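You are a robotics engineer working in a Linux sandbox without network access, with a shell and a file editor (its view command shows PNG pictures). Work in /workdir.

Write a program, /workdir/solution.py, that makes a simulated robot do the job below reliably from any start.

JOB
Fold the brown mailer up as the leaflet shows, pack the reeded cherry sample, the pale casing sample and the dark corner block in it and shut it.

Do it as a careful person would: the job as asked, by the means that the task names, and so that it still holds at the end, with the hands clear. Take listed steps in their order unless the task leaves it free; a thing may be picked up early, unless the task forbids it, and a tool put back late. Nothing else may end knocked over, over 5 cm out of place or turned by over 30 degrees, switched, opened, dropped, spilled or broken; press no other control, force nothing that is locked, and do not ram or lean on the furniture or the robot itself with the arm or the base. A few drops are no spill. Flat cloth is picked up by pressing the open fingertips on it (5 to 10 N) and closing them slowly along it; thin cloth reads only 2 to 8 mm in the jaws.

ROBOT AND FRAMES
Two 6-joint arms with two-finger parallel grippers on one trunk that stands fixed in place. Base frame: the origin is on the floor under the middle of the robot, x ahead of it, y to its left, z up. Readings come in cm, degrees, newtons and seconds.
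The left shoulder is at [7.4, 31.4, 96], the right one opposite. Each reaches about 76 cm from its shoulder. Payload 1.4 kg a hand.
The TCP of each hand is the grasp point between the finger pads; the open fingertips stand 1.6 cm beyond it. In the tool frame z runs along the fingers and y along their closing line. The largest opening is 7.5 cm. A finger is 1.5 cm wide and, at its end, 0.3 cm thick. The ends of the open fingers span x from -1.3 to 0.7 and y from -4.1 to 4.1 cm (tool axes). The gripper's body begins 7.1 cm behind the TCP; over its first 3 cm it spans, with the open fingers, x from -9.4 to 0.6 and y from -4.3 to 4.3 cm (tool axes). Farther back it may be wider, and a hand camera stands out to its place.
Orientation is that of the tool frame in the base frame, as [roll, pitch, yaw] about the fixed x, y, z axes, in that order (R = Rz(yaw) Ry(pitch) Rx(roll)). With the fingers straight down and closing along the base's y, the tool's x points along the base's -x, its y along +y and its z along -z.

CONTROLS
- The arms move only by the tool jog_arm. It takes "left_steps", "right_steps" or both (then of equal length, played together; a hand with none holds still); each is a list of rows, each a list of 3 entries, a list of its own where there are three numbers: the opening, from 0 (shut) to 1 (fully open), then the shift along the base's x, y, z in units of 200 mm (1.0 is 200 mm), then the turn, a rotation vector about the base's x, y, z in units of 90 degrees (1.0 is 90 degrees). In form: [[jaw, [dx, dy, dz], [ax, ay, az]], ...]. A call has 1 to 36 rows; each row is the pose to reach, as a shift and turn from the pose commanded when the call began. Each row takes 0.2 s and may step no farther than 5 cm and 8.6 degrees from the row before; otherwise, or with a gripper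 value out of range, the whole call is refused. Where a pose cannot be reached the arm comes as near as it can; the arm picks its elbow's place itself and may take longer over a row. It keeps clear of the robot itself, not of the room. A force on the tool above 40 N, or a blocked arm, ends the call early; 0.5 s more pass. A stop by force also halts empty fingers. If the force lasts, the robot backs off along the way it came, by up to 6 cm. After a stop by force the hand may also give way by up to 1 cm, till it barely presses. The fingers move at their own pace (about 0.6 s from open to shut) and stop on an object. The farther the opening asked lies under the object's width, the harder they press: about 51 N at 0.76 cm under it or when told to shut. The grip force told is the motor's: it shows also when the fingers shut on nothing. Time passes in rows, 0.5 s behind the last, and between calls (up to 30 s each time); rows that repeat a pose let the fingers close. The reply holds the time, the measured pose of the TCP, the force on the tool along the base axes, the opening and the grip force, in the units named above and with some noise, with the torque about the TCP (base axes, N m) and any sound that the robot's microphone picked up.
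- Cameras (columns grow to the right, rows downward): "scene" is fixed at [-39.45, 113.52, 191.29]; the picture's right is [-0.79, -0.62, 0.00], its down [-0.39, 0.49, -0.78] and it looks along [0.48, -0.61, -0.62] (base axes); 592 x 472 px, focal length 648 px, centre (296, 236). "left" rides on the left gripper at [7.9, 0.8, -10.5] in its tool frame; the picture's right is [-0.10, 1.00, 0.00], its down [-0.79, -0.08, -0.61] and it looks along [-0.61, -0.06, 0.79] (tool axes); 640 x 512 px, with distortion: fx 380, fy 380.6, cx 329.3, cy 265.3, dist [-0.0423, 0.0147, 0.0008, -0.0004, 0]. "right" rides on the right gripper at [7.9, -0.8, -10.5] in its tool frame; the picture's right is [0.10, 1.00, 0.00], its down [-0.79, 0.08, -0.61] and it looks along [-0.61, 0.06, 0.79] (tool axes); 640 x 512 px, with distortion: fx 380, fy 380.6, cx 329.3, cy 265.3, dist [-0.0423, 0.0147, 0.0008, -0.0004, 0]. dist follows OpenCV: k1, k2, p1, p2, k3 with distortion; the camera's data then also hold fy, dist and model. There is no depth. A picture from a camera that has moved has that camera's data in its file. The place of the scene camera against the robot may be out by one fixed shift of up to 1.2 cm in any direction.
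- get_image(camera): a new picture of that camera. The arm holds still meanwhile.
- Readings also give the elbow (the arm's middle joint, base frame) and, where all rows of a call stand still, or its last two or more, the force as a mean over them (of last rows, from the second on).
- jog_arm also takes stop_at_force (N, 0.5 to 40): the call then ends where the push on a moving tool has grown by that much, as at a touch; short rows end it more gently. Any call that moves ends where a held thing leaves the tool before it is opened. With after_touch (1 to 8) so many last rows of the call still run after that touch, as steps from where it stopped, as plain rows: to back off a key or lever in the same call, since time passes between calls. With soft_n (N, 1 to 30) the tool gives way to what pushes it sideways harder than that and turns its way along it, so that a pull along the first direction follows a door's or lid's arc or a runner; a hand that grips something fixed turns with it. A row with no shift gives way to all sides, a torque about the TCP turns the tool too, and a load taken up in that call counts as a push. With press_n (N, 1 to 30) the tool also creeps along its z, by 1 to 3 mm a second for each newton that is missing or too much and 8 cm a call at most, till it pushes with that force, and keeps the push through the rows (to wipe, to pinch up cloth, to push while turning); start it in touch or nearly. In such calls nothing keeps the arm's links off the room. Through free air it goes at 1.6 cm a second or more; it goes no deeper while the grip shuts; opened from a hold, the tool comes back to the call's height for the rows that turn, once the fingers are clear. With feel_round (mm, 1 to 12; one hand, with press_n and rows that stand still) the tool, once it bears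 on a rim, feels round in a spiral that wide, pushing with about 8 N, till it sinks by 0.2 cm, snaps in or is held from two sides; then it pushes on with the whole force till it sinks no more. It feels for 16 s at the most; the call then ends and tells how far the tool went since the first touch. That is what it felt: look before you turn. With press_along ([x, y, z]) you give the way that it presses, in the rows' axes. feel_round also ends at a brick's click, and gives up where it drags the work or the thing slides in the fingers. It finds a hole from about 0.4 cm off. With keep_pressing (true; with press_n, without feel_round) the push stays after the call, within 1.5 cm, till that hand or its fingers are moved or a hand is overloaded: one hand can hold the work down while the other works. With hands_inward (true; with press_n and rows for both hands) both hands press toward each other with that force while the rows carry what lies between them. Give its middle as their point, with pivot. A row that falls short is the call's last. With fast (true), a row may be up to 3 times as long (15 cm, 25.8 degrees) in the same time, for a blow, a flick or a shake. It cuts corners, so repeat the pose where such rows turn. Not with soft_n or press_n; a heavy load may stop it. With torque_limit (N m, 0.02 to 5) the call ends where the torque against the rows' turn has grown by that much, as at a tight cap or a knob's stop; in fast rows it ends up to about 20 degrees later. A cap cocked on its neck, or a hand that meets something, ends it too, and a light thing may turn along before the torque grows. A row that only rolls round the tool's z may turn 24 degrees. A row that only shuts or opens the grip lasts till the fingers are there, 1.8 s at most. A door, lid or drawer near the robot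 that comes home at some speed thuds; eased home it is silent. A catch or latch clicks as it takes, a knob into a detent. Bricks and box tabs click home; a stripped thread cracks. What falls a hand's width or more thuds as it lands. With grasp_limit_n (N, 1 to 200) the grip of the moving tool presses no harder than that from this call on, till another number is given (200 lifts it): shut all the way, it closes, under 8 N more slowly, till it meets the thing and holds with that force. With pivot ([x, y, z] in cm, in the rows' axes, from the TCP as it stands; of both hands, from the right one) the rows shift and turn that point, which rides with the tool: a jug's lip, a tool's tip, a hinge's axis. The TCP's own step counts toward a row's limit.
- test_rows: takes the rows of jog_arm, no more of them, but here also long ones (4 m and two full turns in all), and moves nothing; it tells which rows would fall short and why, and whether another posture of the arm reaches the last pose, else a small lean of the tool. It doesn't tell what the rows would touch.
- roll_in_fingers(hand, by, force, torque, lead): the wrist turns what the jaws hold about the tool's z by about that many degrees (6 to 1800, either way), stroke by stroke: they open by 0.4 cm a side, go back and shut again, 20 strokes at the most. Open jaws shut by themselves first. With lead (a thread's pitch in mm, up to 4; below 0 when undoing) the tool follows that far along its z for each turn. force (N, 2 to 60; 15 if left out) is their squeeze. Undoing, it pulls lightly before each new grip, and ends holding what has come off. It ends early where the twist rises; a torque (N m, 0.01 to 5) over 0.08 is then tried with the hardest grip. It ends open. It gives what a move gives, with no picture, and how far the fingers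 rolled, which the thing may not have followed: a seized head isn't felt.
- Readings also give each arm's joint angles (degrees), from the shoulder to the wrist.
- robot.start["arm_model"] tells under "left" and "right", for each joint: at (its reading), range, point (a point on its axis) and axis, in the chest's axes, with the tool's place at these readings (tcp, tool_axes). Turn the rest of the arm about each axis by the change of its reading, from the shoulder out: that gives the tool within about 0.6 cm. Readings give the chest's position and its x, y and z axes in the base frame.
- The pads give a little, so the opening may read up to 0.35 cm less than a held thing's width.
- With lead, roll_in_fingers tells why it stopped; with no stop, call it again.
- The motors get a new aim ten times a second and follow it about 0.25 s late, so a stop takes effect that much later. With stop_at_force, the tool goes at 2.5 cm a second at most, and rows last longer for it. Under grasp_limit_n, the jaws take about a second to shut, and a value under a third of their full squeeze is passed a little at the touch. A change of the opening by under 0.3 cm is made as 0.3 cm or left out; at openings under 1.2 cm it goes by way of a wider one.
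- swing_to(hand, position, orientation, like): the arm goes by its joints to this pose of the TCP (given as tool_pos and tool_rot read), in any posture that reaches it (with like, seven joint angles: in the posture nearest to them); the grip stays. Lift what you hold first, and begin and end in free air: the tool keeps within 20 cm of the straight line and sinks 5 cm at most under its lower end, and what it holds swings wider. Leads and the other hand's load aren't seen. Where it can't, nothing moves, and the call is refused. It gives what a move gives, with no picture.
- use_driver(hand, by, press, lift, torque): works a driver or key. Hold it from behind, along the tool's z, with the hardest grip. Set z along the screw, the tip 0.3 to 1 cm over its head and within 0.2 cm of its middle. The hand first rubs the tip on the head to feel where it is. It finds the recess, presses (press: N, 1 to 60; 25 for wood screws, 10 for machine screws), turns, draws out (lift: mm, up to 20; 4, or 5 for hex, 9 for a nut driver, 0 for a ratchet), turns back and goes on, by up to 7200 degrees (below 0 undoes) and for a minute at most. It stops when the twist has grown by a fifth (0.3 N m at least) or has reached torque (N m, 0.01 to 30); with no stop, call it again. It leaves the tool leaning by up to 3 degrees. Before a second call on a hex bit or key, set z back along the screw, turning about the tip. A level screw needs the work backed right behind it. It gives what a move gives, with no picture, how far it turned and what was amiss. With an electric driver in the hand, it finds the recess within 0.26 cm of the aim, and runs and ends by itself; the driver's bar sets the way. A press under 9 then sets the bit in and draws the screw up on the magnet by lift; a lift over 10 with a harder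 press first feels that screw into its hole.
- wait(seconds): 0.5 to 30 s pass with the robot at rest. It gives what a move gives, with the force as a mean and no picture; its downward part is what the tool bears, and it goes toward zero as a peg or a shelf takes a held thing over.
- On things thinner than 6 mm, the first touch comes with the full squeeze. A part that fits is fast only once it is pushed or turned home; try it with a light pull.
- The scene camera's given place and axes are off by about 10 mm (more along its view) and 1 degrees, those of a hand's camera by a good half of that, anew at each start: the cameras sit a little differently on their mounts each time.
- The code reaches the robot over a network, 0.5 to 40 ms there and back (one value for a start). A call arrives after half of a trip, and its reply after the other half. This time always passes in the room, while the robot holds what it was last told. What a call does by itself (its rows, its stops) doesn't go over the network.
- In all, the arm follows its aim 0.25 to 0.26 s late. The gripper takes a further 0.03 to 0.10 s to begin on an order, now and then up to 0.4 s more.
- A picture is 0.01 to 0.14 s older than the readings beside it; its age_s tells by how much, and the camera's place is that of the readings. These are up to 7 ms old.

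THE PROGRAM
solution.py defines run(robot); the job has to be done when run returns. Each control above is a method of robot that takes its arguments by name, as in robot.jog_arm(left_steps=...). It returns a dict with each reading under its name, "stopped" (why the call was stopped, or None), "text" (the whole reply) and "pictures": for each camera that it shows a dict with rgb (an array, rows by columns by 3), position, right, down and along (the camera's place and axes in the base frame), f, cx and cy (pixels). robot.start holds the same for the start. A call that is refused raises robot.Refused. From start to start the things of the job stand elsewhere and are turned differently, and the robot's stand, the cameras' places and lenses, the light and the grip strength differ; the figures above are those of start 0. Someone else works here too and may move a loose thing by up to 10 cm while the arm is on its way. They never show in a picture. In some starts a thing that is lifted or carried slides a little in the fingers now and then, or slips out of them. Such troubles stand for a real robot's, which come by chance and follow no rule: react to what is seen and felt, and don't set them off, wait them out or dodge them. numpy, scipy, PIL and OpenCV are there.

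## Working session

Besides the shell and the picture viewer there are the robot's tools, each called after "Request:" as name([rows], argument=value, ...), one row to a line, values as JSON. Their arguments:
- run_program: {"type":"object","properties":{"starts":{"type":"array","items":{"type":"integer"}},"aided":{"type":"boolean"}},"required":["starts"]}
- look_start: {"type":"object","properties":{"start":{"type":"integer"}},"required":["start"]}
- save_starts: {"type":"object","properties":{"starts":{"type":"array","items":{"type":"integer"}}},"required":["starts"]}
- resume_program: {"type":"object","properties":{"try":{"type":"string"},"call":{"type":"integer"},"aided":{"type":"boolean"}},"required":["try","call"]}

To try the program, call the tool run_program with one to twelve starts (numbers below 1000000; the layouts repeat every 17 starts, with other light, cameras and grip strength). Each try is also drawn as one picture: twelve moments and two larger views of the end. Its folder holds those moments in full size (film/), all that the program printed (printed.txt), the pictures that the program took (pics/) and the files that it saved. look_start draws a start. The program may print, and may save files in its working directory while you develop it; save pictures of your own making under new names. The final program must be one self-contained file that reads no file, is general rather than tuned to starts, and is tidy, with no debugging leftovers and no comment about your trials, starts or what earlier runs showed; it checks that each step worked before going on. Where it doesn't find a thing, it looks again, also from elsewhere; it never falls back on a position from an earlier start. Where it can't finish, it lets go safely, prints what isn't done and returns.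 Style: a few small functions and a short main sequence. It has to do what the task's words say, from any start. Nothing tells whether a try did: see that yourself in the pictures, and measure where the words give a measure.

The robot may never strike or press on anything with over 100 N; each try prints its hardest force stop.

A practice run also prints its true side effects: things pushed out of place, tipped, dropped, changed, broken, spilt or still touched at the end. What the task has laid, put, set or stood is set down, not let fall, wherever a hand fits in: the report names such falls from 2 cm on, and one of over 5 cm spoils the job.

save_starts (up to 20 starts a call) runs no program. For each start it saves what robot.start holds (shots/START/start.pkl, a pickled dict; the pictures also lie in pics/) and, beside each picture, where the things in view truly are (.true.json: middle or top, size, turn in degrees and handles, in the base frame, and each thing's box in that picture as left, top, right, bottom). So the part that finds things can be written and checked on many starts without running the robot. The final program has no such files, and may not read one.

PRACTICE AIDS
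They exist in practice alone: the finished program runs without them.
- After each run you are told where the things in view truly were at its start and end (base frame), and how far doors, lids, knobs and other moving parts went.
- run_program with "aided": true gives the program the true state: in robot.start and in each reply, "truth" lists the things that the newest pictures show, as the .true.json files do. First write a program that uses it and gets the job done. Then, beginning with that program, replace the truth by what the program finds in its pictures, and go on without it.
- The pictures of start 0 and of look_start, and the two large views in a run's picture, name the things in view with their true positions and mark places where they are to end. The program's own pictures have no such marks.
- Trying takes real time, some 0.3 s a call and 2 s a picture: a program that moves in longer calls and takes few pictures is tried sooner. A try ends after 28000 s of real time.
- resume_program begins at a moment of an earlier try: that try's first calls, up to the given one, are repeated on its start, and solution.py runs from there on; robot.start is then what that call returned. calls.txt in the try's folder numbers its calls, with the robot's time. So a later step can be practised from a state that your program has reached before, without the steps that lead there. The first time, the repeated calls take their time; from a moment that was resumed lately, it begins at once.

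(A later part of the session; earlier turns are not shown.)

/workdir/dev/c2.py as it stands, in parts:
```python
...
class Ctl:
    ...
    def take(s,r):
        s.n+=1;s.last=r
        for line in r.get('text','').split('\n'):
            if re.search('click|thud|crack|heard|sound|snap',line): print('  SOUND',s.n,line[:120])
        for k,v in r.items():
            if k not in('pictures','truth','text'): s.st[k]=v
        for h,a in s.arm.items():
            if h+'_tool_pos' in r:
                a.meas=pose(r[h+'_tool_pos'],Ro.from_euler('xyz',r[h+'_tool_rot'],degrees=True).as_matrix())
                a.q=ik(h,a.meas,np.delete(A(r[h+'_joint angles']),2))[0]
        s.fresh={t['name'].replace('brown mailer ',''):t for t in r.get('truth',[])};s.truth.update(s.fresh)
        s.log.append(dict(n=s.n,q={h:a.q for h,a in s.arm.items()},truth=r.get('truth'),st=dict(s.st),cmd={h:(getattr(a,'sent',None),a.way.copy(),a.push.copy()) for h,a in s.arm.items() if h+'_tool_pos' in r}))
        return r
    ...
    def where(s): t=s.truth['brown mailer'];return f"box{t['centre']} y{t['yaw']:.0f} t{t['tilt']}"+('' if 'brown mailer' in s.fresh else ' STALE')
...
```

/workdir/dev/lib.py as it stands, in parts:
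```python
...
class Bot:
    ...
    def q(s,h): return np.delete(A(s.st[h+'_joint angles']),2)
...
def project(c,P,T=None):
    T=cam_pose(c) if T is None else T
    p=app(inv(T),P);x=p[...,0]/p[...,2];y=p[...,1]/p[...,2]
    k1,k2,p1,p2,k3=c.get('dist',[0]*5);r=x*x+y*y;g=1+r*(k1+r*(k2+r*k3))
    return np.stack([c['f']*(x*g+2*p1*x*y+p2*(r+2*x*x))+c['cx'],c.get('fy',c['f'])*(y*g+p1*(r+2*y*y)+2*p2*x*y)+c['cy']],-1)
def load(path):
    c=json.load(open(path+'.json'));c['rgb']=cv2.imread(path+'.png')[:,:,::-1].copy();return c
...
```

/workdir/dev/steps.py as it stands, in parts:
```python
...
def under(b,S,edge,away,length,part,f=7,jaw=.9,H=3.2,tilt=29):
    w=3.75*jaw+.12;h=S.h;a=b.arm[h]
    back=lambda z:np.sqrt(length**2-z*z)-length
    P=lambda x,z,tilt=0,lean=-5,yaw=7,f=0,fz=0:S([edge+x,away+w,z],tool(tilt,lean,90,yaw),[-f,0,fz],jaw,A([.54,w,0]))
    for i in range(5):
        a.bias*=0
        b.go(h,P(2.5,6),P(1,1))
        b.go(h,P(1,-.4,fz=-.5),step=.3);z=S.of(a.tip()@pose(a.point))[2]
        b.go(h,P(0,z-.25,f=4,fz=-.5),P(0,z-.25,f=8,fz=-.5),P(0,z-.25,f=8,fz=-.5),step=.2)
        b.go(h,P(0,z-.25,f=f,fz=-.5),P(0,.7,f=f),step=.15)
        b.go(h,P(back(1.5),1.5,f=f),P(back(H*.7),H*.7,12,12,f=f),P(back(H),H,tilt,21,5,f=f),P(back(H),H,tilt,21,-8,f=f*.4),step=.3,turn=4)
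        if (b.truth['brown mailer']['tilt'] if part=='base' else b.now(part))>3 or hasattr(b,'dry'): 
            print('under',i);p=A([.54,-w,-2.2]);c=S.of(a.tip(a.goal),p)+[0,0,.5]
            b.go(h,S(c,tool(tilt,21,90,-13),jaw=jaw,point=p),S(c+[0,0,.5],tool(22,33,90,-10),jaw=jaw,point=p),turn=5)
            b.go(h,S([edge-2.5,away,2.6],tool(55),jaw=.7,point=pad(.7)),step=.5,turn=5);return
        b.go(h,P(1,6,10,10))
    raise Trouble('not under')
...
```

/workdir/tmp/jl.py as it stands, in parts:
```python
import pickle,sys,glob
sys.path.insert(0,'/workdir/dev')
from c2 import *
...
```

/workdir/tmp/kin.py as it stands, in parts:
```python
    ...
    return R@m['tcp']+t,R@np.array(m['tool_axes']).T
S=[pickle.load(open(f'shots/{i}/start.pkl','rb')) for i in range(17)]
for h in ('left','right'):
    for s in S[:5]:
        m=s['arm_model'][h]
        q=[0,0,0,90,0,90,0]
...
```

View /workdir/tmp/m.png

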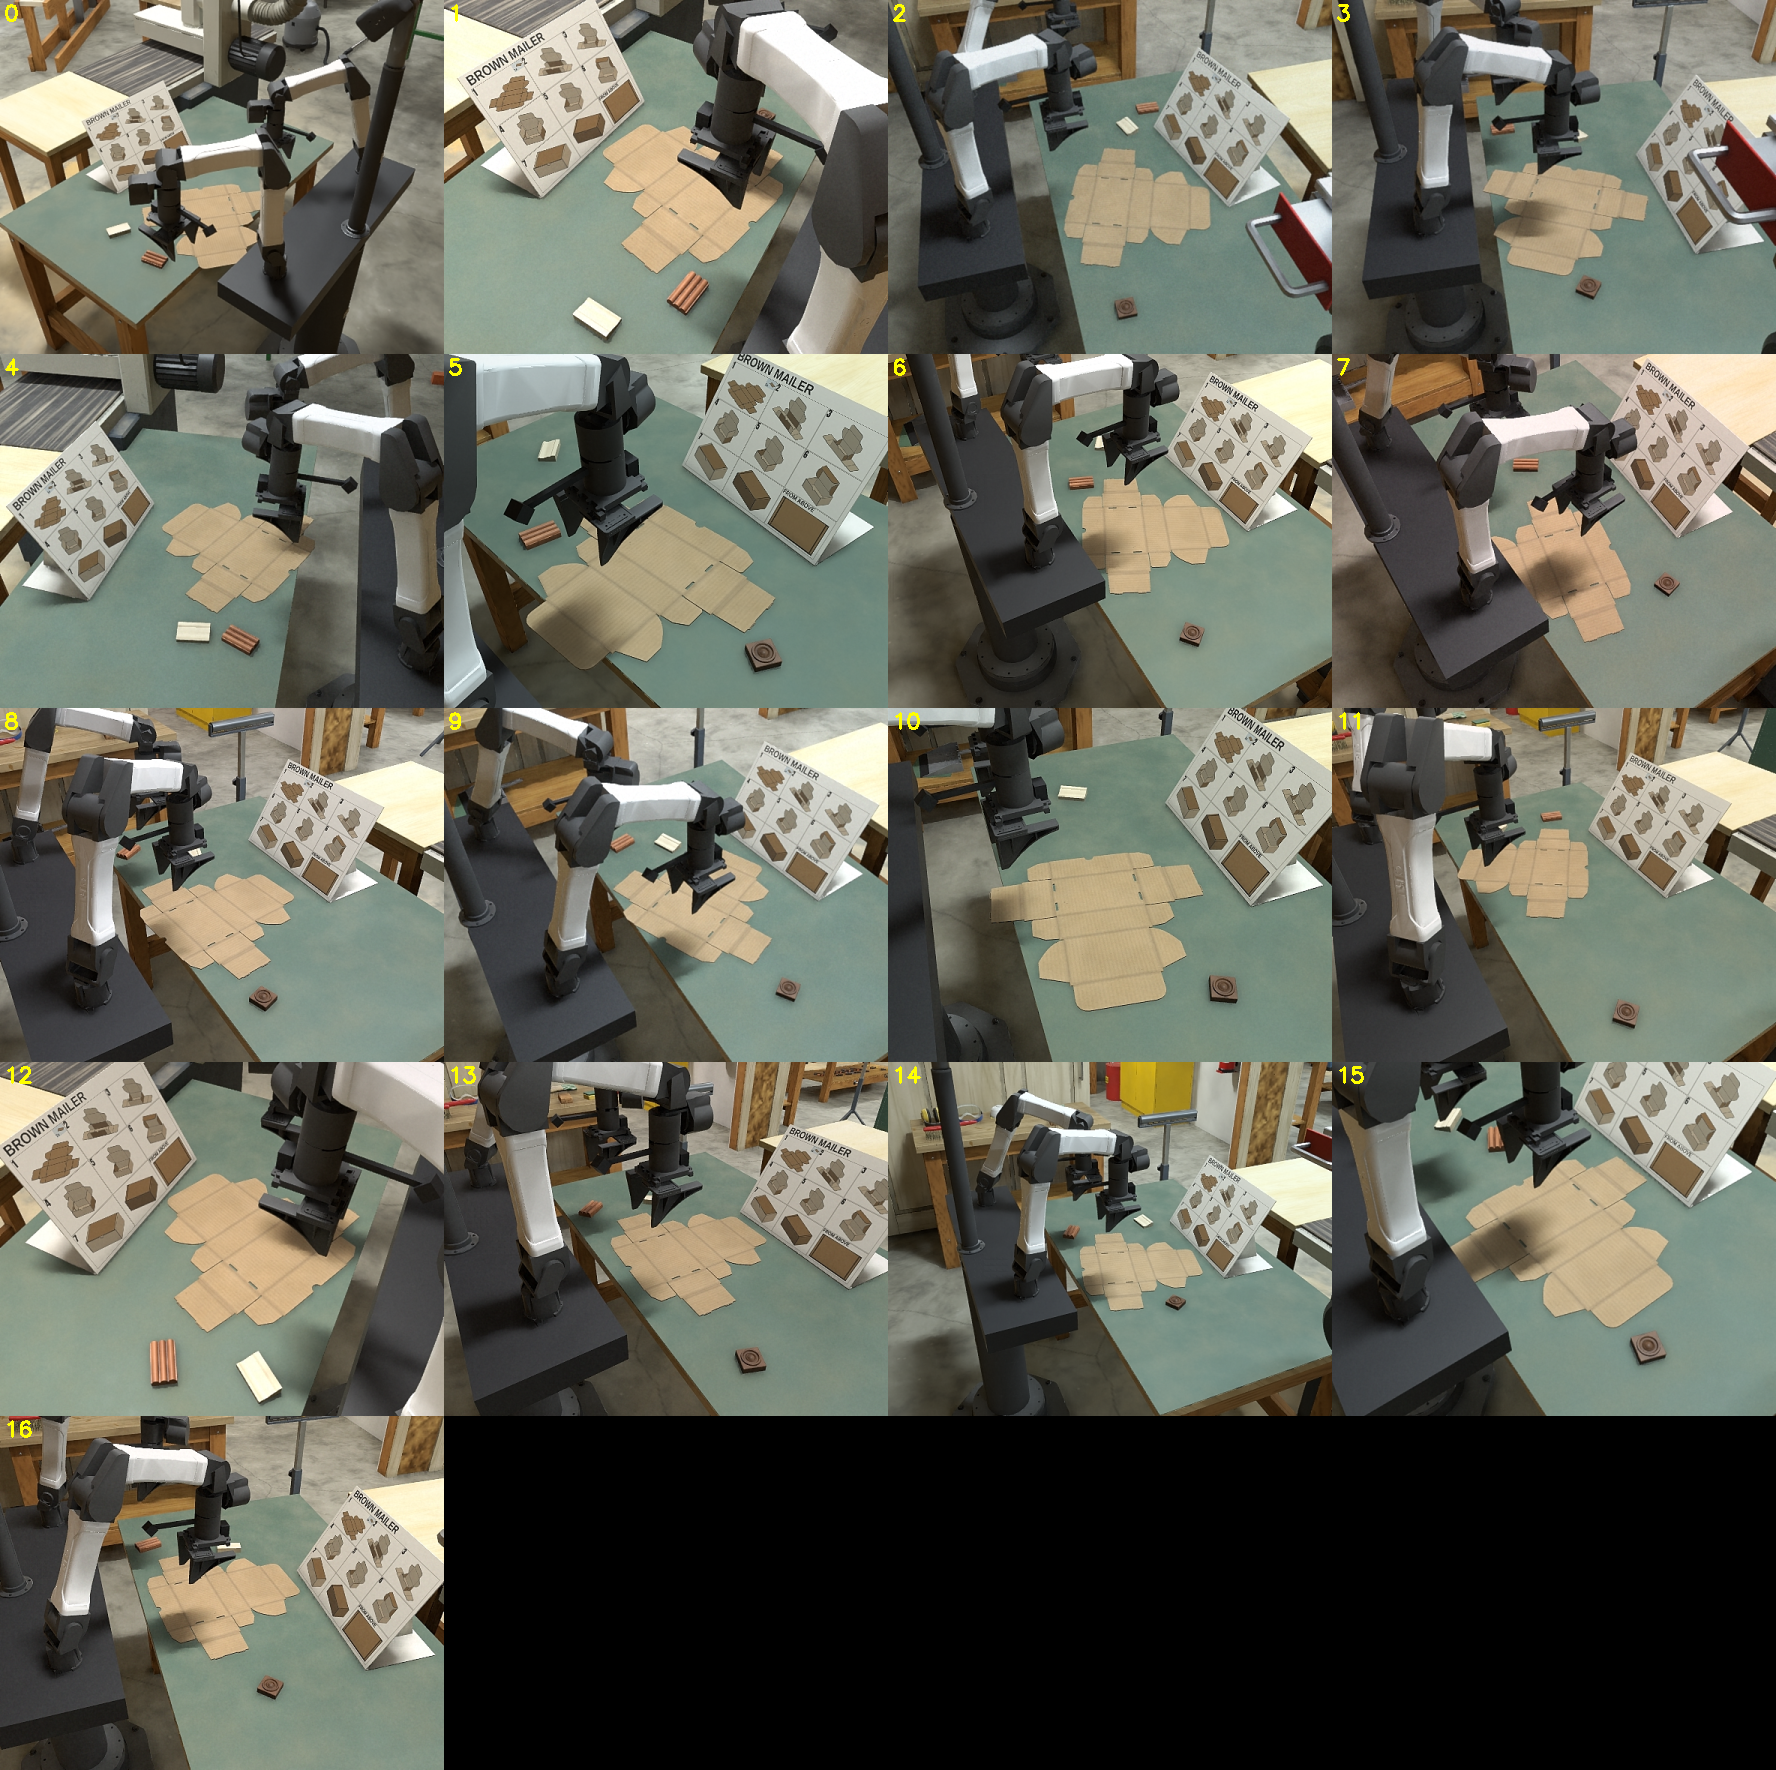

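```bash
cd /workdir; cat > tmp/top.py <<'E'
import sys; sys.path.insert(0,'/workdir/dev')
from vis import *
T=[]
for i in range(17):
    s=pickle.load(open(f'shots/{i}/start.pkl','rb'));tr={}
    for c in('scene','left','right'):
        for t in json.load(open(f'shots/{i}/pics/000_{c}.true.json'))['things']: tr[t['name']]=t
    c=s['pictures']['scene'];k=2.6
    v,u=np.mgrid[:260,:440];P=np.stack([105-v/k,85-u/k,74+0*u],-1);q=project(c,P).astype(np.float32)
    im=cv2.remap(c['rgb'],q[...,0],q[...,1],1)[:,:,::-1].copy()
    px=lambda x,y:(int((85-y)*k),int((105-x)*k))
    for x in range(20,101,20): cv2.line(im,px(x,85),px(x,-85),(0,200,200),1)
    for y in range(-60,61,30): cv2.line(im,px(0,y),px(105,y),(0,200,200),1)
    out=[]
    for n in('brown mailer','reeded cherry sample','pale casing sample','dark corner block'):
        if n in tr: t=tr[n];cv2.circle(im,px(*t['centre'][:2]),4,(0,0,255),-1);out.append(f"{t['centre'][0]:.0f},{t['centre'][1]:.0f}@{t['yaw']:.0f}")
        else: out.append('?')
    cv2.putText(im,str(i),(4,20),0,.7,(0,255,255),2);T.append(im);print(i,*[f'{o:14}' for o in out],s['chest position'],s['left_tool_pos'],s['right_tool_pos'],s['left_tool_rot'][2],s['right_tool_rot'][2])
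T+=[T[0]*0]*3
cv2.imwrite('/workdir/tmp/m.png',np.vstack([np.hstack(T[i:i+4]) for i in range(0,20,4)]))
print(s['arm_model']['left']);print(s.keys())
E
python tmp/top.py
```

```text
0 47,11@51       44,41@103      63,39@153      50,-39@45      [-0.02, 0.0, 96.0] [21.6, 50.46, 101.91] [26.63, -5.68, 95.37] -179.7 -179.8
1 37,-7@-102     30,17@-6       41,30@88       38,-40@80      [0.01, 0.0, 96.01] [25.27, 10.29, 101.42] [33.66, -20.53, 98.77] 179.7 179.9
2 43,-19@-111    66,21@87       57,13@16       38,-54@-91     [0.0, -0.02, 95.99] [37.6, 44.68, 95.23] [27.7, -18.55, 101.77] -180.0 180.0
3 42,-12@154     28,23@-88      52,16@-150     40,-46@-129    [-0.01, -0.01, 95.98] [26.17, 7.35, 97.63] [32.95, -21.61, 95.29] 179.7 -180.0
4 43,-5@-115     41,25@68       52,25@-81      43,-32@-100    [-0.01, -0.0, 95.99] [31.76, 10.86, 98.68] [35.55, -16.81, 95.34] 179.8 -179.9
5 54,-15@93      40,7@-103      60,31@-46      49,-43@59      [-0.01, -0.02, 95.99] [28.72, 42.61, 95.15] [33.7, -20.31, 95.26] -179.8 180.0
6 34,-20@-116    32,4@-111      48,21@-34      31,-59@-52     [-0.01, -0.01, 95.98] [31.34, 36.75, 94.9] [28.2, -27.55, 101.95] -179.7 179.9
7 33,-27@76      41,9@55        41,24@-86      49,-47@-77     [0.0, -0.0, 95.99] [27.38, 1.54, 98.2] [30.53, -31.25, 97.48] 179.6 -179.4
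8 41,-8@-83      38,37@-58      56,24@-18      40,-39@109     [-0.01, 0.01, 96.01] [34.9, 18.43, 95.27] [30.96, -12.16, 95.23] 179.9 -179.7
9 46,-17@-66     43,19@103      56,11@20       53,-50@-58     [0.01, 0.01, 96.0] [27.29, 2.39, 95.31] [36.57, -28.82, 95.19] 179.6 -179.9
10 50,-8@170      44,30@-92      56,31@62       63,-40@-116    [-0.0, 0.01, 96.01] [31.78, 10.31, 95.34] [30.94, -12.44, 95.29] 179.7 -179.9
11 52,6@57        67,34@76       46,37@-138     40,-47@129     [-0.01, -0.01, 96.01] [29.42, 56.0, 95.4] [26.82, -5.4, 95.29] -179.8 -179.8
12 38,-6@-113     46,26@34       30,21@-125     44,-33@175     [-0.01, -0.01, 96.0] [26.1, 8.69, 101.76] [35.51, -17.13, 95.38] 179.9 -179.9
13 42,-14@-92     34,19@127      55,13@-134     38,-52@69      [-0.0, 0.0, 96.01] [32.7, 7.21, 95.28] [29.14, -26.49, 97.85] 179.8 -179.9
14 41,-12@-105    34,16@-37      63,12@7        50,-38@119     [0.01, -0.0, 96.0] [32.41, 7.82, 95.31] [32.59, -22.12, 98.79] 179.7 -179.8
15 40,-19@-177    43,9@152       36,23@-48      36,-54@-108    [-0.01, -0.01, 96.02] [27.36, 1.75, 95.38] [31.86, -23.21, 95.29] 179.7 -179.9
16 42,-4@-86      33,27@104      58,18@-105     49,-40@-137    [-0.01, -0.01, 95.99] [30.05, 15.04, 99.98] [35.42, -17.31, 95.31] 179.9 -179.9
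{'at': [27.84, 10.01, 0.0, 89.0, 80.02, 90.28, 27.73], 'range': [[-148.0, 173.0], [-88.0, 118.0], [0.0, 0.0], [2.0, 175.0], [-88.0, 88.0], [2.0, 178.0], [-118.0, 118.0]], 'point': [[6.0, 30.0, -4.09], [7.77, 29.06, 0.0], [7.77, 29.06, 0.0], [11.83, 26.92, 26.0], [34.06, 15.18, 28.09], [37.66, 13.28, 20.76], [34.23, 15.11, 17.16]], 'axis': [[0.0, 0.0, -1.0], [0.4669, 0.8843, 0.0], [0.0, 0.0, 0.0], [0.4669, 0.8843, 0.0], [0.4669, 0.8843, 0.0], [0.8842, -0.4669, 0.0169], [-0.0172, 0.0036, 0.9998]], 'slides': [False, False, False, False, False, False, False], 'tcp': [30.05, 15.07, 3.99], 'tool_axes': [[-0.9999, 0.0017, -0.0172], [0.0018, 1.0, -0.0036], [0.0172, -0.0036, -0.9998]]}
dict_keys(['stopped', 'text', 't', 'left_tool_pos', 'left_tool_rot', 'left_force', 'left_moment', 'left_opening', 'left_grip_force', 'left_joint angles', 'left_elbow', 'right_tool_pos', 'right_tool_rot', 'right_force', 'right_moment', 'right_opening', 'right_grip_force', 'right_joint angles', 'right_elbow', 'chest position', 'chest axes', 'pictures', 'arm_model'])
```

View /workdir/tmp/m.png

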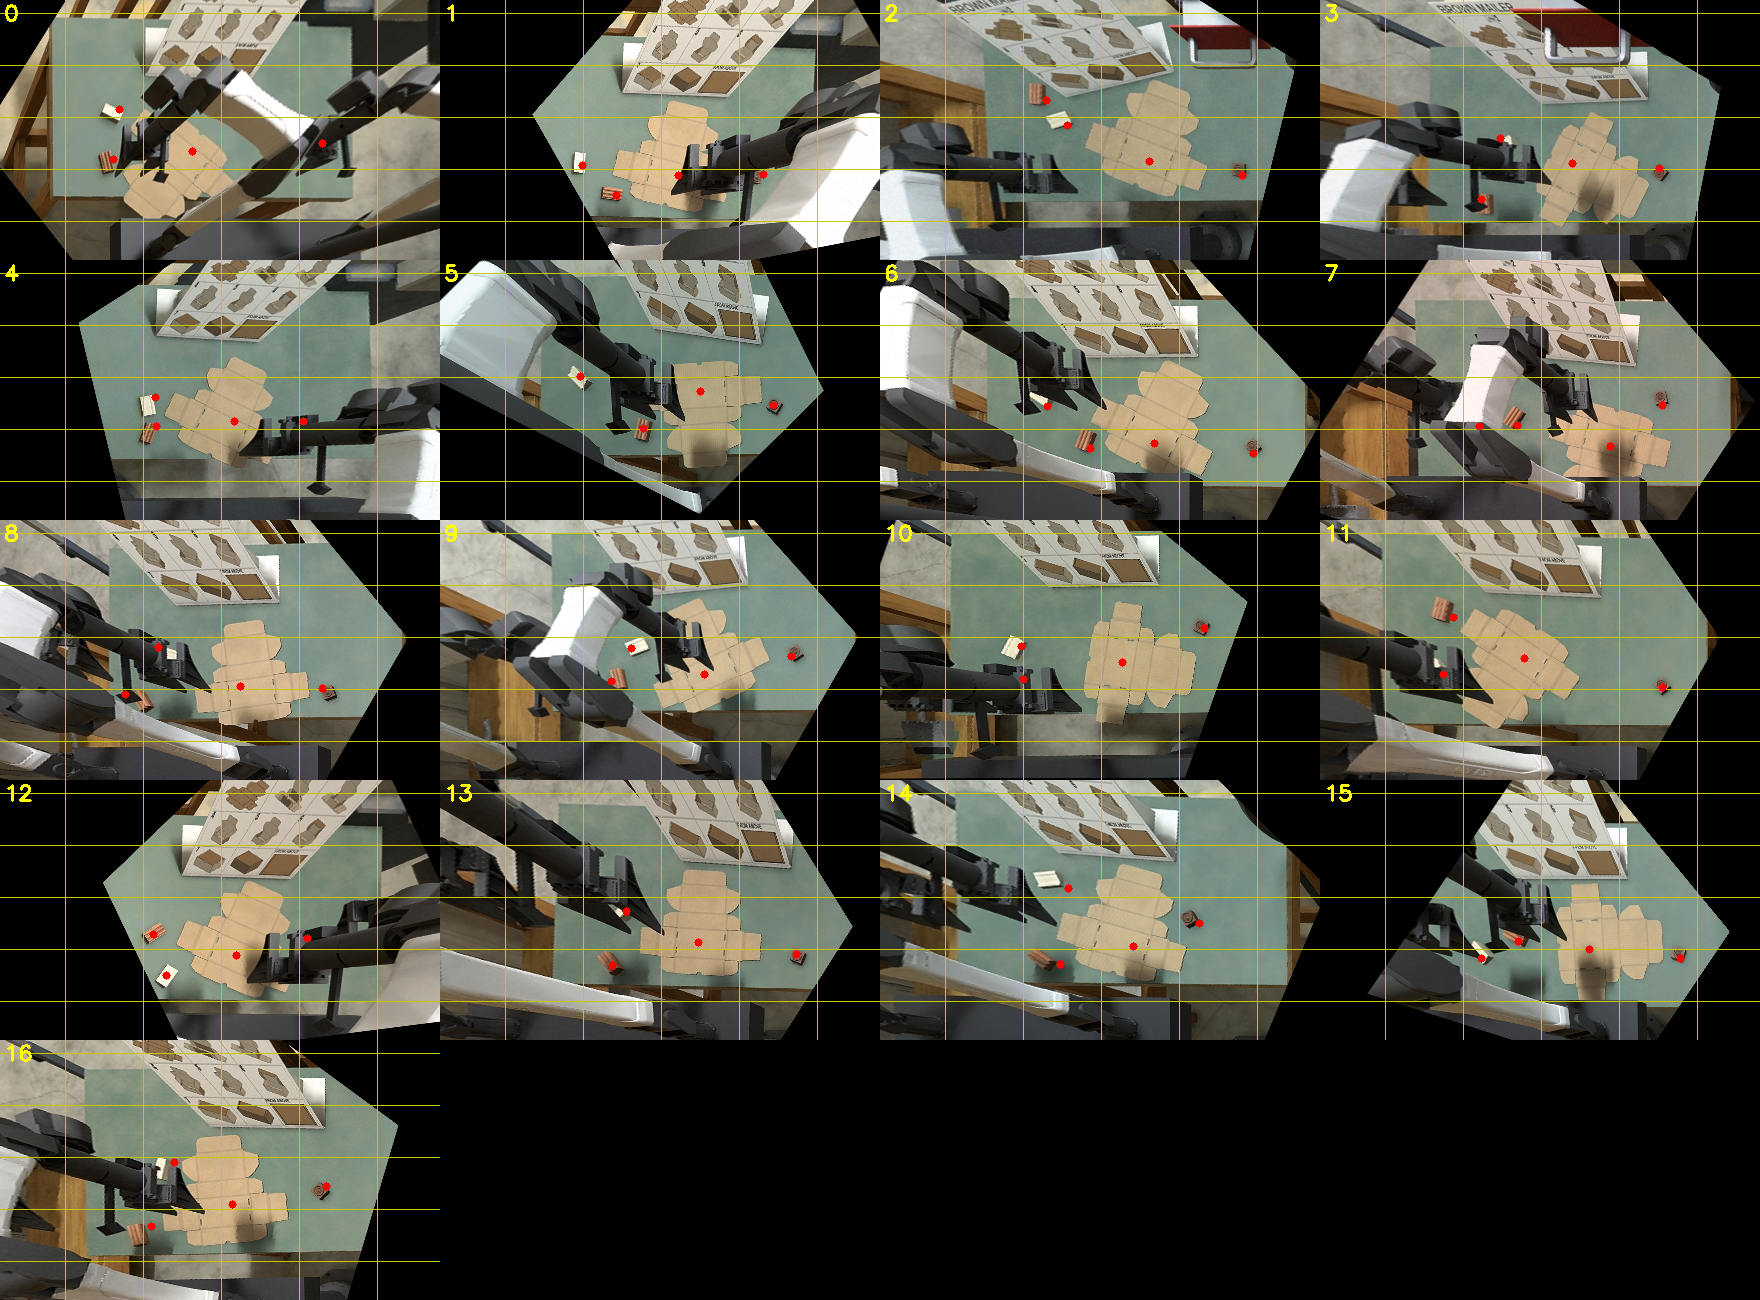

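```bash
cd /workdir; python - <<'E'
import cv2,numpy as np
fs=[f'shots/{i}/pics/000_{c}.png' for i,c in[(0,'left'),(1,'left'),(4,'left'),(5,'right'),(7,'left'),(9,'left'),(12,'left'),(14,'right')]]+['runs/070_start16/pics/'+f for f in sorted(__import__('os').listdir('runs/070_start16/pics')) if f.endswith('left.png') or f.endswith('right.png')][2:4]
T=[]
for f in fs:
    im=cv2.imread(f);g=cv2.GaussianBlur(im.astype(np.float32),(0,0),1)+4
    h=np.log(g[...,2]/g[...,1]);v=np.clip(128+h*300,0,255).astype(np.uint8)
    T+=[cv2.resize(im,(400,320),interpolation=cv2.INTER_AREA),cv2.resize(cv2.applyColorMap(v,cv2.COLORMAP_JET),(400,320),interpolation=cv2.INTER_AREA)]
cv2.imwrite('tmp/m.png',np.vstack([np.hstack(T[i:i+4]) for i in range(0,20,4)]))
import pickle;s=pickle.load(open('shots/3/start.pkl','rb'));print({k:v for k,v in s['pictures']['left'].items() if k!='rgb'},{k:v for k,v in s['pictures']['scene'].items() if k!='rgb'})
E
```

```text
{'position': array([ 18.25,   8.26, 108.09]), 'right': array([ 0.1011,  0.9948, -0.0072]), 'down': array([ 0.7889, -0.0758,  0.6098]), 'along': array([ 0.6061, -0.0674, -0.7925]), 'f': 380.0, 'cx': 329.3, 'cy': 265.3, 'fy': 380.6, 'dist': array([-0.0423,  0.0147,  0.0008, -0.0004,  0.    ]), 'model': 'radial', 'age_s': 0.082} {'position': array([  17.6 , -111.57,  164.91]), 'right': array([ 0.981 , -0.1942,  0.    ]), 'down': array([-0.1253, -0.6329, -0.764 ]), 'along': array([ 0.1484,  0.7495, -0.6452]), 'f': 648.4, 'cx': 296.0, 'cy': 236.0, 'age_s': 0.075}
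```

View /workdir/tmp/m.png

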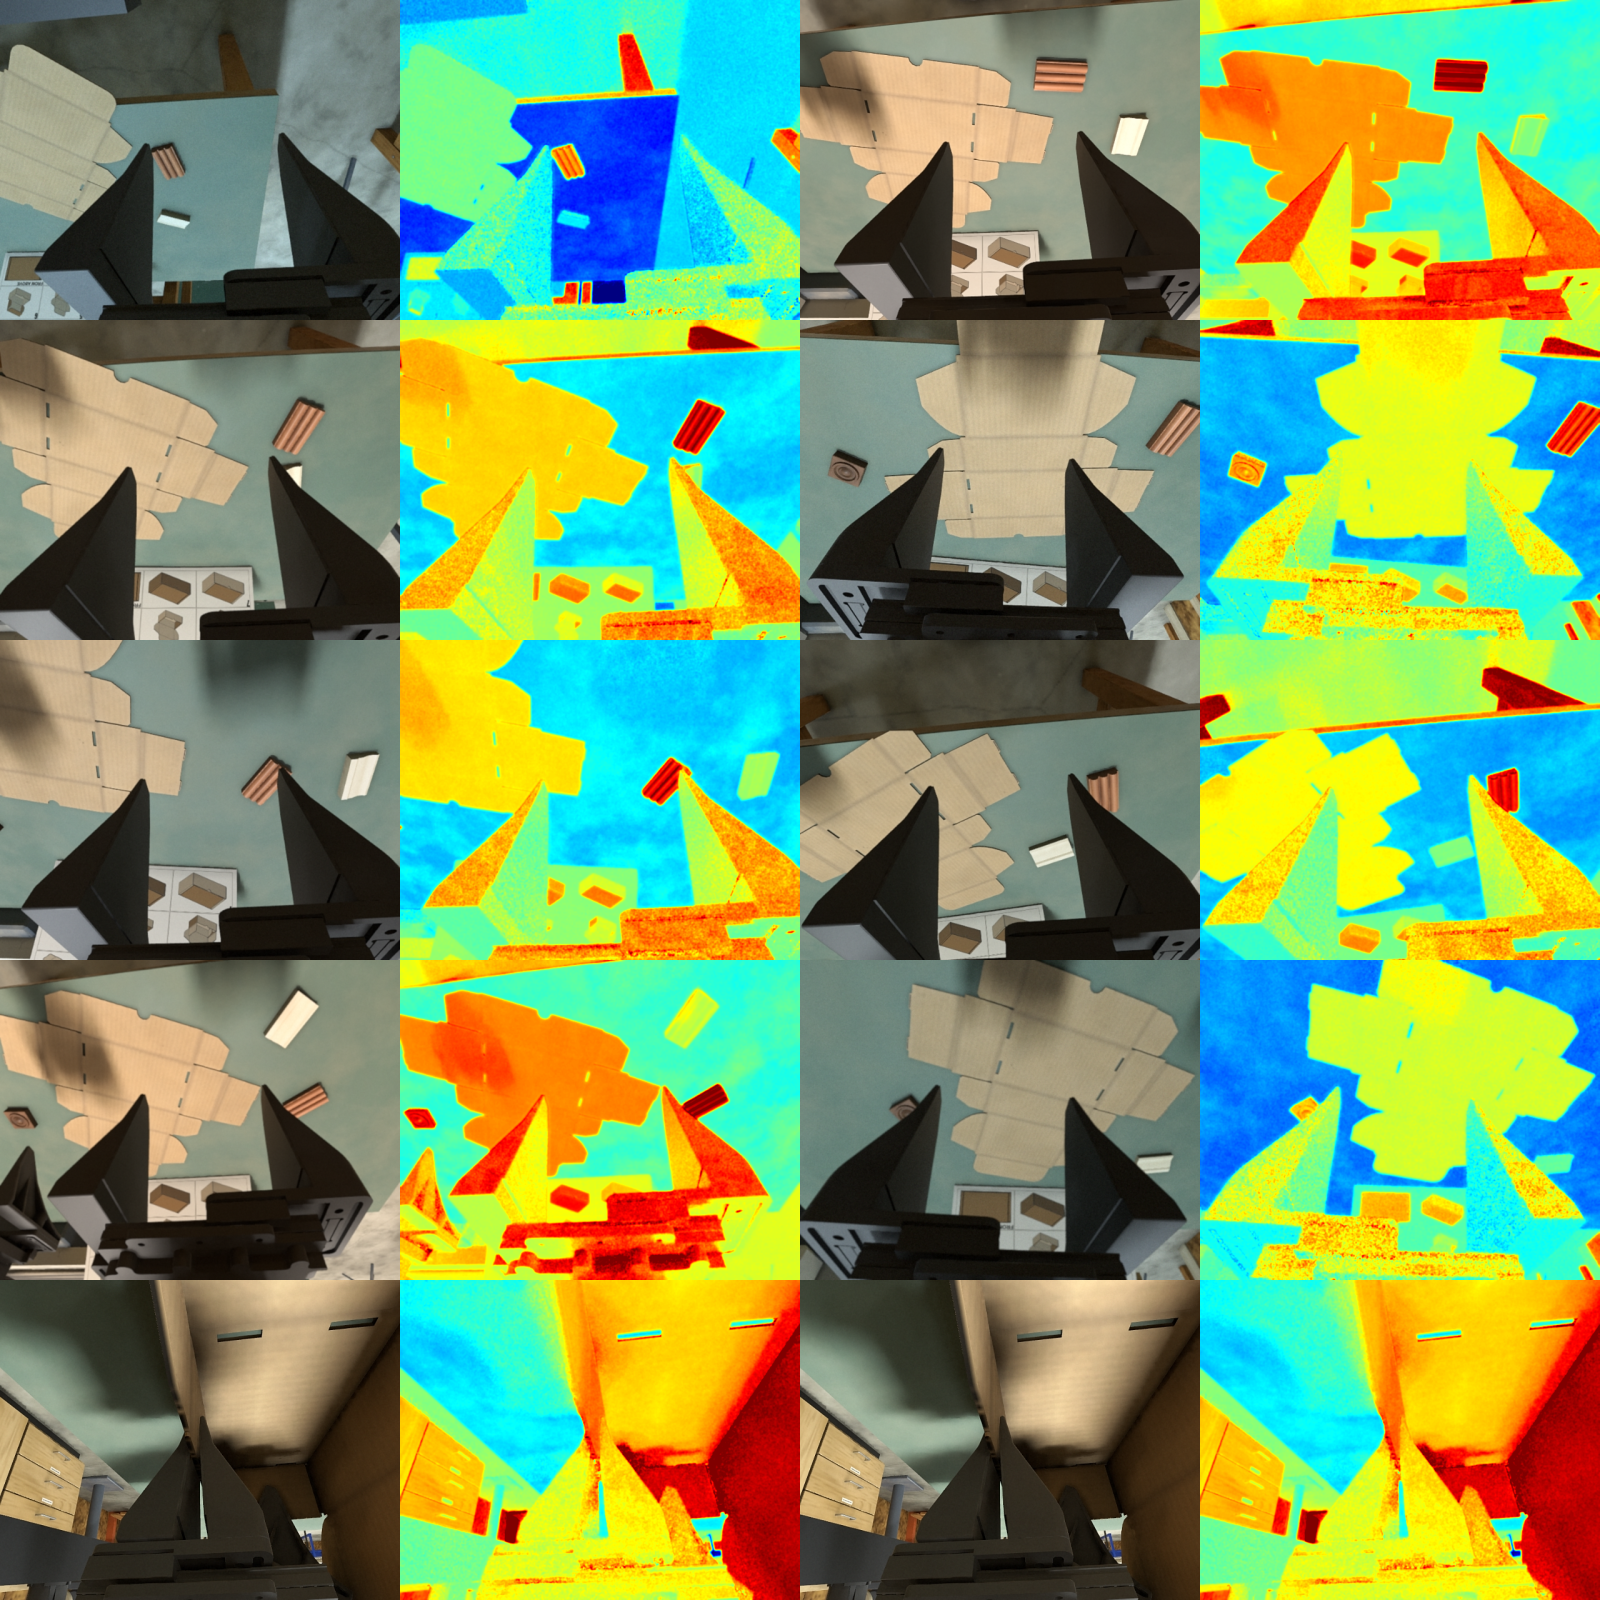

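```bash
mkdir -p /workdir/src; cd /workdir
cat > src/a_core.py <<'E'
"""Folds the brown mailer, packs the three wood samples in it and shuts it.

Lengths are in cm, angles in degrees and forces in N. Places are given in the robot's base
frame, but with heights counted from the table top.
"""
import itertools
import re
from collections import namedtuple

import cv2
import numpy as np
from scipy.ndimage import gaussian_filter1d, map_coordinates
from scipy.optimize import least_squares
from scipy.spatial.transform import Rotation

HANDS = ('left', 'right')
SIGN = {'left': 1, 'right': -1}
OTHER = {'left': 'right', 'right': 'left'}
TABLE_HEIGHT = 74  # nominal; the calibration takes up the difference


class Trouble(Exception):
    """A step did not go as it should."""


# ---------------------------------------------------------------- geometry

X, Y, Z = np.eye(3)
ORIGIN = np.zeros(3)
inv, norm = np.linalg.inv, np.linalg.norm


def vec(*values):
    return np.array(values, float)


def cos(angle):
    return np.cos(np.radians(angle))


def sin(angle):
    return np.sin(np.radians(angle))


def unit(v):
    return v / (norm(v, axis=-1, keepdims=True) + 1e-12)


def wrap(angle, period=360):
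    return (angle + period / 2) % period - period / 2


def bearing(v):
    return np.degrees(np.arctan2(v[1], v[0]))


def rot(axis, angle):
    x, y, z = axis
    cross = np.array([[0, -z, y], [z, 0, -x], [-y, x, 0]])
    return np.eye(3) + sin(angle) * cross + (1 - cos(angle)) * cross @ cross


def rotvec(R):
    return Rotation.from_matrix(R).as_rotvec(degrees=True)


def pose(p=ORIGIN, R=np.eye(3)):
    T = np.eye(4)
    T[:3, :3], T[:3, 3] = R, p
    return T


def twist(v):
    """The pose of a shift v[:3] and a rotation vector v[3:]."""
    return pose(v[:3], rot(unit(v[3:]), norm(v[3:])))


def flat_pose(x, y, yaw=0):
    return pose([x, y, 0], rot(Z, yaw))


def hinged(point, axis, angle):
    R = rot(axis, angle)
    return pose(point - R @ point, R)


def apply(T, points):
    return np.asarray(points, float) @ T[:3, :3].T + T[:3, 3]


def difference(a, b):
    """Shift and rotation vector that lead from pose a to pose b."""
    return b[:3, 3] - a[:3, 3], rotvec(b[:3, :3] @ a[:3, :3].T)


def blend(a, b, share):
    shift, turn = difference(a, b)
    return pose(a[:3, 3] + shift * share, rot(unit(turn), norm(turn) * share) @ a[:3, :3])


# ---------------------------------------------------------------- hand poses

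# A waypoint: the pose T of a point of the hand (counted from between the fingertips), the force
# that the hand is to exert there, and the gap between the fingers.
Way = namedtuple('Way', 'T point push gap')
FULL_GAP = 7.5


def tool(tilt=0, lean=0, spin=0, yaw=0):
    """Fingers down and the camera on the robot's side; then the camera is spun toward the middle,
    and the top of the hand is leaned toward the robot and tilted outward."""
    down = np.column_stack([-Y, -X, -Z])
    return rot(Y, tilt) @ rot(Z, yaw) @ rot(X, lean) @ rot(Z, -spin) @ down


def pad(gap, x=0):
    """The tip of the outer finger, which with spin -90 is the far one; -pad() is the other."""
    return vec(x, -gap / 2, 0)


class Side:
    """Makes waypoints in one hand's half of the table, so that a step serves for either hand.

    Its axes are outward, away from the robot and up, squared to the given pose."""

    def __init__(self, hand, centre):
        quarters = round(bearing(centre[:, 0]) / 90) + 1
        self.hand = hand
        self.mirror = np.diag([1, -SIGN[hand], 1, 1])
        self.frame = centre @ pose(R=rot(Z, -90 * quarters) @ np.diag([-SIGN[hand], 1, 1]))

    def __call__(self, p, R, push=ORIGIN, gap=0, point=ORIGIN):
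        return Way(self.frame @ pose(p, R) @ self.mirror, self.mirror[:3, :3] @ point,
                   self.frame[:3, :3] @ push, gap)

    def local(self, p):
        return apply(inv(self.frame), p)


# ---------------------------------------------------------------- arms

TIP = pose([0, 0, 1.6])
JOINT_RANGE = vec([-148, -88, 2, -88, 2, -118], [173, 118, 175, 88, 178, 118])
WORK_RANGE = vec([-140, -80, 25, -84, 6, -114], [165, 112, 168, 84, 174, 114])
STIFFNESS = vec(80, 80, 80, 10, 10, 10)  # N m / rad
FRICTION = vec(.2, .75, .45, .35, .35, .35)  # by how much a moving joint trails its aim


def shoulder(hand):
    return vec(6, 30 * SIGN[hand])


def forward(hand, q):
    """The pose between the fingertips for joint angles q, with each joint's place and axis."""
    s = SIGN[hand]
    points = vec([6, 0, 91.91], [8, 0, 96], [8, 0, 122.4], [32.5, 0, 128.4], [39.9, 0, 132.35],
                 [43.43, 0, 128.4], [58.13, 0, 124]) + [0, 30 * s, -TABLE_HEIGHT]
    T, places, axes = np.eye(4), [], []
    for point, axis, angle in zip(points, (-s * Z, Y, Y, Y, s * Z, -s * X), q - [0, 0, 90, 0, 90, 0]):
        places.append(apply(T, point))
        axes.append(T[:3, :3] @ axis)
        T = T @ hinged(point, axis, angle)
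    return T @ pose(points[6], rot(Y, 90)), np.array(places), np.array(axes)


def inverse(hand, goal, q, point, limits):
    """Joint angles near q that bring the hand's point to the goal, and by how much they miss."""
    for _ in range(40):
        T, places, axes = forward(hand, q)
        T = T @ pose(point)
        shift, turn = difference(T, goal)
        miss = np.r_[shift, 5 * np.radians(turn)]
        jacobian = np.vstack([np.cross(axes, T[:3, 3] - places).T, 5 * axes.T])
        for _ in range(3):
            step = np.degrees(np.linalg.solve(jacobian.T @ jacobian + .3 * np.eye(6), jacobian.T @ miss))
            jacobian[:, (q <= limits[0]) & (step < 0) | (q >= limits[1]) & (step > 0)] = 0
        q = np.clip(q + step / max(1, abs(step).max() / 15), *limits)
        if abs(step).max() < .02:
            break
    return q, norm(miss)


class Arm:
    """One arm, with the errors of its readings and the give and friction of its joints."""

    def __init__(self, hand, start):
        self.hand = hand
        self.errors = np.zeros(15)  # of the joint zeros, the camera mount and the shoulder's place
        self.heading, self.point = np.zeros(6), ORIGIN
        self.read(start)
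        self.mount = inv(self.reading @ TIP) @ camera_pose(start['pictures'][hand])
        self.gap = min(self.opening, FULL_GAP)
        self.restart()

    def read(self, reply):
        p, angles, joints, self.opening = (
            reply[f'{self.hand}_{key}'] for key in ('tool_pos', 'tool_rot', 'joint angles', 'opening'))
        self.reading = pose(p - TABLE_HEIGHT * Z, Rotation.from_euler('xyz', angles, degrees=True).as_matrix())
        self.q = inverse(self.hand, self.reading @ TIP, np.delete(joints, 2), ORIGIN, JOINT_RANGE)[0]

    def restart(self):
        """Takes the present posture as the commanded one, as the robot does after a stop."""
        self.sent, self.goal, self.bias, self.push = self.reading, self.q, np.zeros(6), ORIGIN

    def tip(self, q, errors=None):
        errors = self.errors if errors is None else errors
        return pose(errors[12:]) @ forward(self.hand, q + errors[:6])[0]

    def camera(self, q, errors=None):
        errors = self.errors if errors is None else errors
        return self.tip(q, errors) @ self.mount @ twist(errors[6:12])

    def place(self):
        """Where the point of the last waypoint has got to."""
        return apply(self.tip(self.q), self.point)

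    def solve(self, T, point, q=None):
        if q is None:
            q = vec(-SIGN[self.hand] * bearing(T[:2, 3] - shoulder(self.hand)), 40, 90, 45, 90, 0)
        zeros = self.errors[:6]
        q, miss = inverse(self.hand, pose(-self.errors[12:]) @ T, q + zeros, point, WORK_RANGE + zeros)
        return q - zeros, miss

    def reaches(self, way):
        q, miss = self.solve(way.T, way.point)
        return miss < .1 and q[2] > 30 and q[3] < 74

    def row(self, q, motion):
        """The command that brings the joints to q against their friction and the wanted push."""
        self.heading = np.where(abs(motion) > .04, np.sign(motion), self.heading)
        T, places, axes = forward(self.hand, q)
        give = np.degrees(np.cross(axes, apply(T, self.point) - places) @ self.push / 100 / STIFFNESS)
        aim = np.clip(q + self.bias + self.heading * FRICTION + give, *JOINT_RANGE)
        return forward(self.hand, aim)[0] @ inv(TIP), self.gap

    def plan(self, ways, step, turn):
        rows, before = [], self.q
        for way in ways:
            start, push, gap = self.tip(self.goal) @ pose(way.point), self.push, self.gap
            shift, angle = difference(start, way.T)
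            count = int(np.ceil(max(1, norm(shift) / step, norm(angle) / turn, norm(way.push - push) / 3)))
            self.point = way.point
            for share in np.arange(1, count + 1) / count:
                q, miss = self.solve(blend(start, way.T, share), way.point, self.goal)
                if miss > 1.5:
                    raise Trouble(f'the {self.hand} hand does not reach {way.T[:3, 3].round()}')
                self.push, self.gap = push + (way.push - push) * share, gap + (way.gap - gap) * share
                rows.append(self.row(q, q - before))
                self.goal = before = q
        return rows

    def correct(self, tolerance):
        """Rows that aim beyond the goal by part of what is still missing."""
        if norm(difference(self.tip(self.q), self.tip(self.goal))[0]) <= tolerance:
            return []
        lag = self.goal - self.q
        lag[abs(lag) <= [.04, .04, .06, .1, .12, .3]] = 0
        change, rows = lag * np.where(np.sign(lag) == self.heading, .3, .05), []
        for _ in range(2):
            self.bias = np.clip(self.bias + change, -8, 8)
            rows.append(self.row(self.goal, lag))
        return rows


class Rig:
    """The robot: moves its hands along waypoints and takes pictures."""

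    def __init__(self, robot):
        self.robot, self.clicks = robot, 0
        self.arms = {hand: Arm(hand, robot.start) for hand in HANDS}

    def call(self, control, **arguments):
        try:
            reply = getattr(self.robot, control)(**arguments)
        except self.robot.Refused as refusal:
            raise Trouble(f'{control} was refused: {refusal}')
        self.clicks += str(reply.get('heard')).count('click')
        for hand, arm in self.arms.items():
            if f'{hand}_tool_pos' in reply:
                arm.read(reply)
        return reply

    def wait(self, seconds):
        self.call('wait', seconds=seconds)

    def look(self, camera):
        data = self.call('get_image', camera=camera)['pictures'][camera]
        arm = self.arms.get(camera)
        return Picture(data, arm.camera(arm.q) if arm else camera_pose(data))

    def relax(self, *hands):
        """Forgets the corrections that were made for a load."""
        for hand in hands or HANDS:
            self.arms[hand].bias = np.zeros(6)

    def go(self, hand, *ways, **options):
        self.move({hand: ways}, **options)

    def move(self, paths, step=2.5, turn=7, within=None, tries=4, **options):
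        """Moves along the paths; with `within`, closes in on their ends to that distance."""
        try:
            self.play({hand: self.arms[hand].plan(ways, step, turn) for hand, ways in paths.items()}, options)
            for _ in range(tries if within else 0):
                self.play({hand: self.arms[hand].correct(within) for hand in paths}, {})
        except Trouble:
            for hand in paths:
                self.arms[hand].goal, self.arms[hand].push = self.arms[hand].q, ORIGIN
            raise

    def play(self, rows, options):
        """Plays the hands' rows together, split up to the robot's limits."""
        hands = [hand for hand in rows if rows[hand]]
        fine, before = [], [self.arms[hand].sent for hand in hands]
        for i in range(max(map(len, rows.values()))):
            poses, gaps = zip(*(rows[hand][min(i, len(rows[hand]) - 1)] for hand in hands))
            count = 1 + int(max(max(norm(shift) / 4.8, norm(turn) / 8.3)
                                for shift, turn in map(difference, before, poses)))
            fine += [[(blend(a, b, (k + 1) / count), gap) for a, b, gap in zip(before, poses, gaps)]
                     for k in range(count)]
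            before = poses
        for first in range(0, len(fine), 36):
            steps = {}
            for hand, part in zip(hands, zip(*fine[first:first + 36])):
                arm = self.arms[hand]
                changes = [(gap, *difference(arm.sent, T)) for T, gap in part]
                steps[f'{hand}_steps'] = [[float(np.clip(gap / FULL_GAP, 0, 1)), (shift / 20).tolist(),
                                           (turn / 90).tolist()] for gap, shift, turn in changes]
                arm.sent = part[-1][0]
            stop = self.call('jog_arm', **steps, **options)['stopped']
            if stop:
                for hand in hands:
                    self.arms[hand].sent = self.arms[hand].reading
                if 'held thing left' not in stop:
                    self.relax(*hands)
                    raise Trouble(stop)
                done = first + int(re.search(r'row (\d+)', stop).group(1)) - 1
                return self.play(dict(zip(hands, zip(*fine[done:]))), options)
E
grep -h "left tool" -r runs/*/printed.txt | head; python - <<'E'
import pickle,glob
keys=set()
for f in sorted(glob.glob('/workdir/runs/0[4-8]*/log.pkl')):
    try: L=pickle.load(open(f,'rb'))
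    except Exception as e: continue
    for k,v in L[-1]['st'].items():
        if k not in keys: keys.add(k);print(f[14:17],k,str(v)[:150])
E
```

```text
  left tool 98 3
  left tool 204 2
  left tool 212 2
  left tool 130 1
040 stopped None
040 t 288.2
040 left_tool_pos [37.59, 4.12, 79.89]
040 left_tool_rot [175.6, 28.5, 87.0]
040 left_force [-1.0, 0.7, 1.5]
040 left_moment [0.02, -0.13, -0.02]
040 left_opening 0.2
040 left_grip_force 58.2
040 left_joint angles [35.5, 29.5, 0.0, 112.0, 18.3, 68.9, -52.6]
040 left_elbow [18.21, 21.3, 118.99]
040 right_tool_pos [40.37, -20.09, 92.24]
040 right_tool_rot [156.6, 26.6, 168.5]
040 right_force [0.3, 0.6, -1.6]
040 right_moment [0.0, -0.03, -0.1]
040 right_opening 3.91
040 right_grip_force 0.0
040 right_joint angles [7.6, 1.5, 0.0, 121.5, 24.8, 76.0, 17.5]
040 right_elbow [8.61, -29.62, 122.41]
040 chest position [-0.01, -0.01, 95.99]
040 chest axes [[1.0, 0.0, 0.0], [0.0, 1.0, 0.0], [0.0, 0.0, 1.0]]
040 arm_model {'left': {'at': [27.84, 10.01, 0.0, 89.0, 80.02, 90.28, 27.73], 'range': [[-148.0, 173.0], [-88.0, 118.0], [0.0, 0.0], [2.0, 175.0], [-88.0, 88.0], [2
040 left joints allow a turn about the tool's z of [60.0, -180.0]
040 right joints allow a turn about the tool's z of [100.0, -140.0]
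040 taken 
040 left_mean force [-0.11, -0.66, 0.05]
040 right_mean force [1.79, 1.35, 10.61]
040 stopped in row 3 (right hand) the held thing left the tool; the commanded pose is now the measured one
048 stopped in row 2 (left hand) the held thing left the tool; the commanded pose is now the measured one
052 stops so far 1
052 stopped in row 3 (left hand) the arm was blocked; the commanded pose is now the measured one
053 left_still pressing with 30
053 heard click, click
055 stopped in row 1 (right hand) the held thing left the tool; the commanded pose is now the measured one
055 right_still pressing with 30
056 stopped in row 2 (right hand) the arm was blocked; the commanded pose is now the measured one
057 stopped in row 7 (right hand) the force on the tool passed its limit at 43 N (the readings are from after the stop); the commanded pose is now the measured one
057 stopped (right hand) the force on the tool passed its limit at 40 N (the readings are from after the stop); the commanded pose is now the measured one
061 stopped in row 5 (right hand) the force on the tool passed its limit at 40 N (the readings are from after the stop); the commanded pose is now the measured one
```

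```bash
cd /workdir; grep -h -i "reach\|short" runs/*/printed.txt | grep -v "near " | cut -c1-420 | sort | uniq | head -12; python - <<'E'
import pickle
s=pickle.load(open('/workdir/shots/3/start.pkl','rb'));print(s['text'][:1500])
import cv2,numpy as np
T=[cv2.imread(f'/workdir/runs/006_start13/pics/{n}.png') for n in('004_left','017_left')]
import os;fs=sorted(f for f in os.listdir('/workdir/runs/006_start13/pics') if f.endswith('png'));print(fs[3:8])
T=[cv2.imread('/workdir/runs/006_start13/pics/'+f) for f in (fs[4],fs[9],fs[40],fs[50])]
cv2.imwrite('/workdir/tmp/m.png',np.vstack([np.hstack(T[:2]),np.hstack(T[2:])]))
E
```

```text
    if e>.1: print('UNREACH',h,q,e);s.save();raise Unreach
  11 every row is in reach
  13 every row is in reach
  3 every row is in reach
  5 every row is in reach
  7 every row is in reach
  9 every row is in reach
STOP 10 [('right hand out of reach, approached as far as the arm can', 'row 1 (row 1: the arm would meet the other arm; short by 2.2 cm and 5.0 degrees)')]
STOP 10 [('right hand out of reach, approached as far as the arm can', 'row 1 (row 1: the arm would meet the other arm; short by 3.9 cm and 8.0 degrees)')]
STOP 11 [('right hand out of reach, approached as far as the arm can', 'row 1 (row 1: the arm would meet the other arm; short by 2.2 cm and 5.0 degrees)')]
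STOP 11 [('right hand out of reach, approached as far as the arm can', 'row 1 (row 1: the arm would meet the other arm; short by 3.9 cm and 8.0 degrees)')]
STOP 12 [('right hand out of reach, approached as far as the arm can', 'row 1 (row 1: the arm would meet the other arm; short by 2.3 cm and 5.0 degrees)')]
t: 0.0
left_tool_pos: [26.17, 7.35, 97.63]
left_tool_rot: [-179.7, -0.3, 179.7]
left_force: [-0.2, 0.1, -0.7]
left_moment: [-0.01, -0.01, -0.05]
left_opening: 7.5
left_grip_force: 0.0
left_joint angles: [42.5, 13.5, 0.0, 90.3, 76.2, 89.6, 42.2]
left_elbow: [12.0, 24.49, 121.7]
right_tool_pos: [32.95, -21.61, 95.29]
right_tool_rot: [179.6, 0.2, -180.0]
right_force: [0.3, -0.6, -0.5]
right_moment: [0.01, 0.0, 0.0]
right_opening: 7.5
right_grip_force: 0.0
right_joint angles: [14.8, 11.5, 0.0, 98.1, 70.2, 89.6, 14.8]
right_elbow: [13.02, -28.18, 121.9]
chest position: [-0.01, -0.01, 95.98]
chest axes: [[1.0, -0.0004, 0.0], [0.0004, 1.0, 0.0], [0.0, 0.0, 1.0]]
['004_left.png', '006_left.png', '008_left.png', '011_left.png', '016_left.png'][ WARN:0@0.026] global loadsave.cpp:275 findDecoder imread_('/workdir/runs/006_start13/pics/017_left.png'): can't open/read file: check file path/integrity
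```

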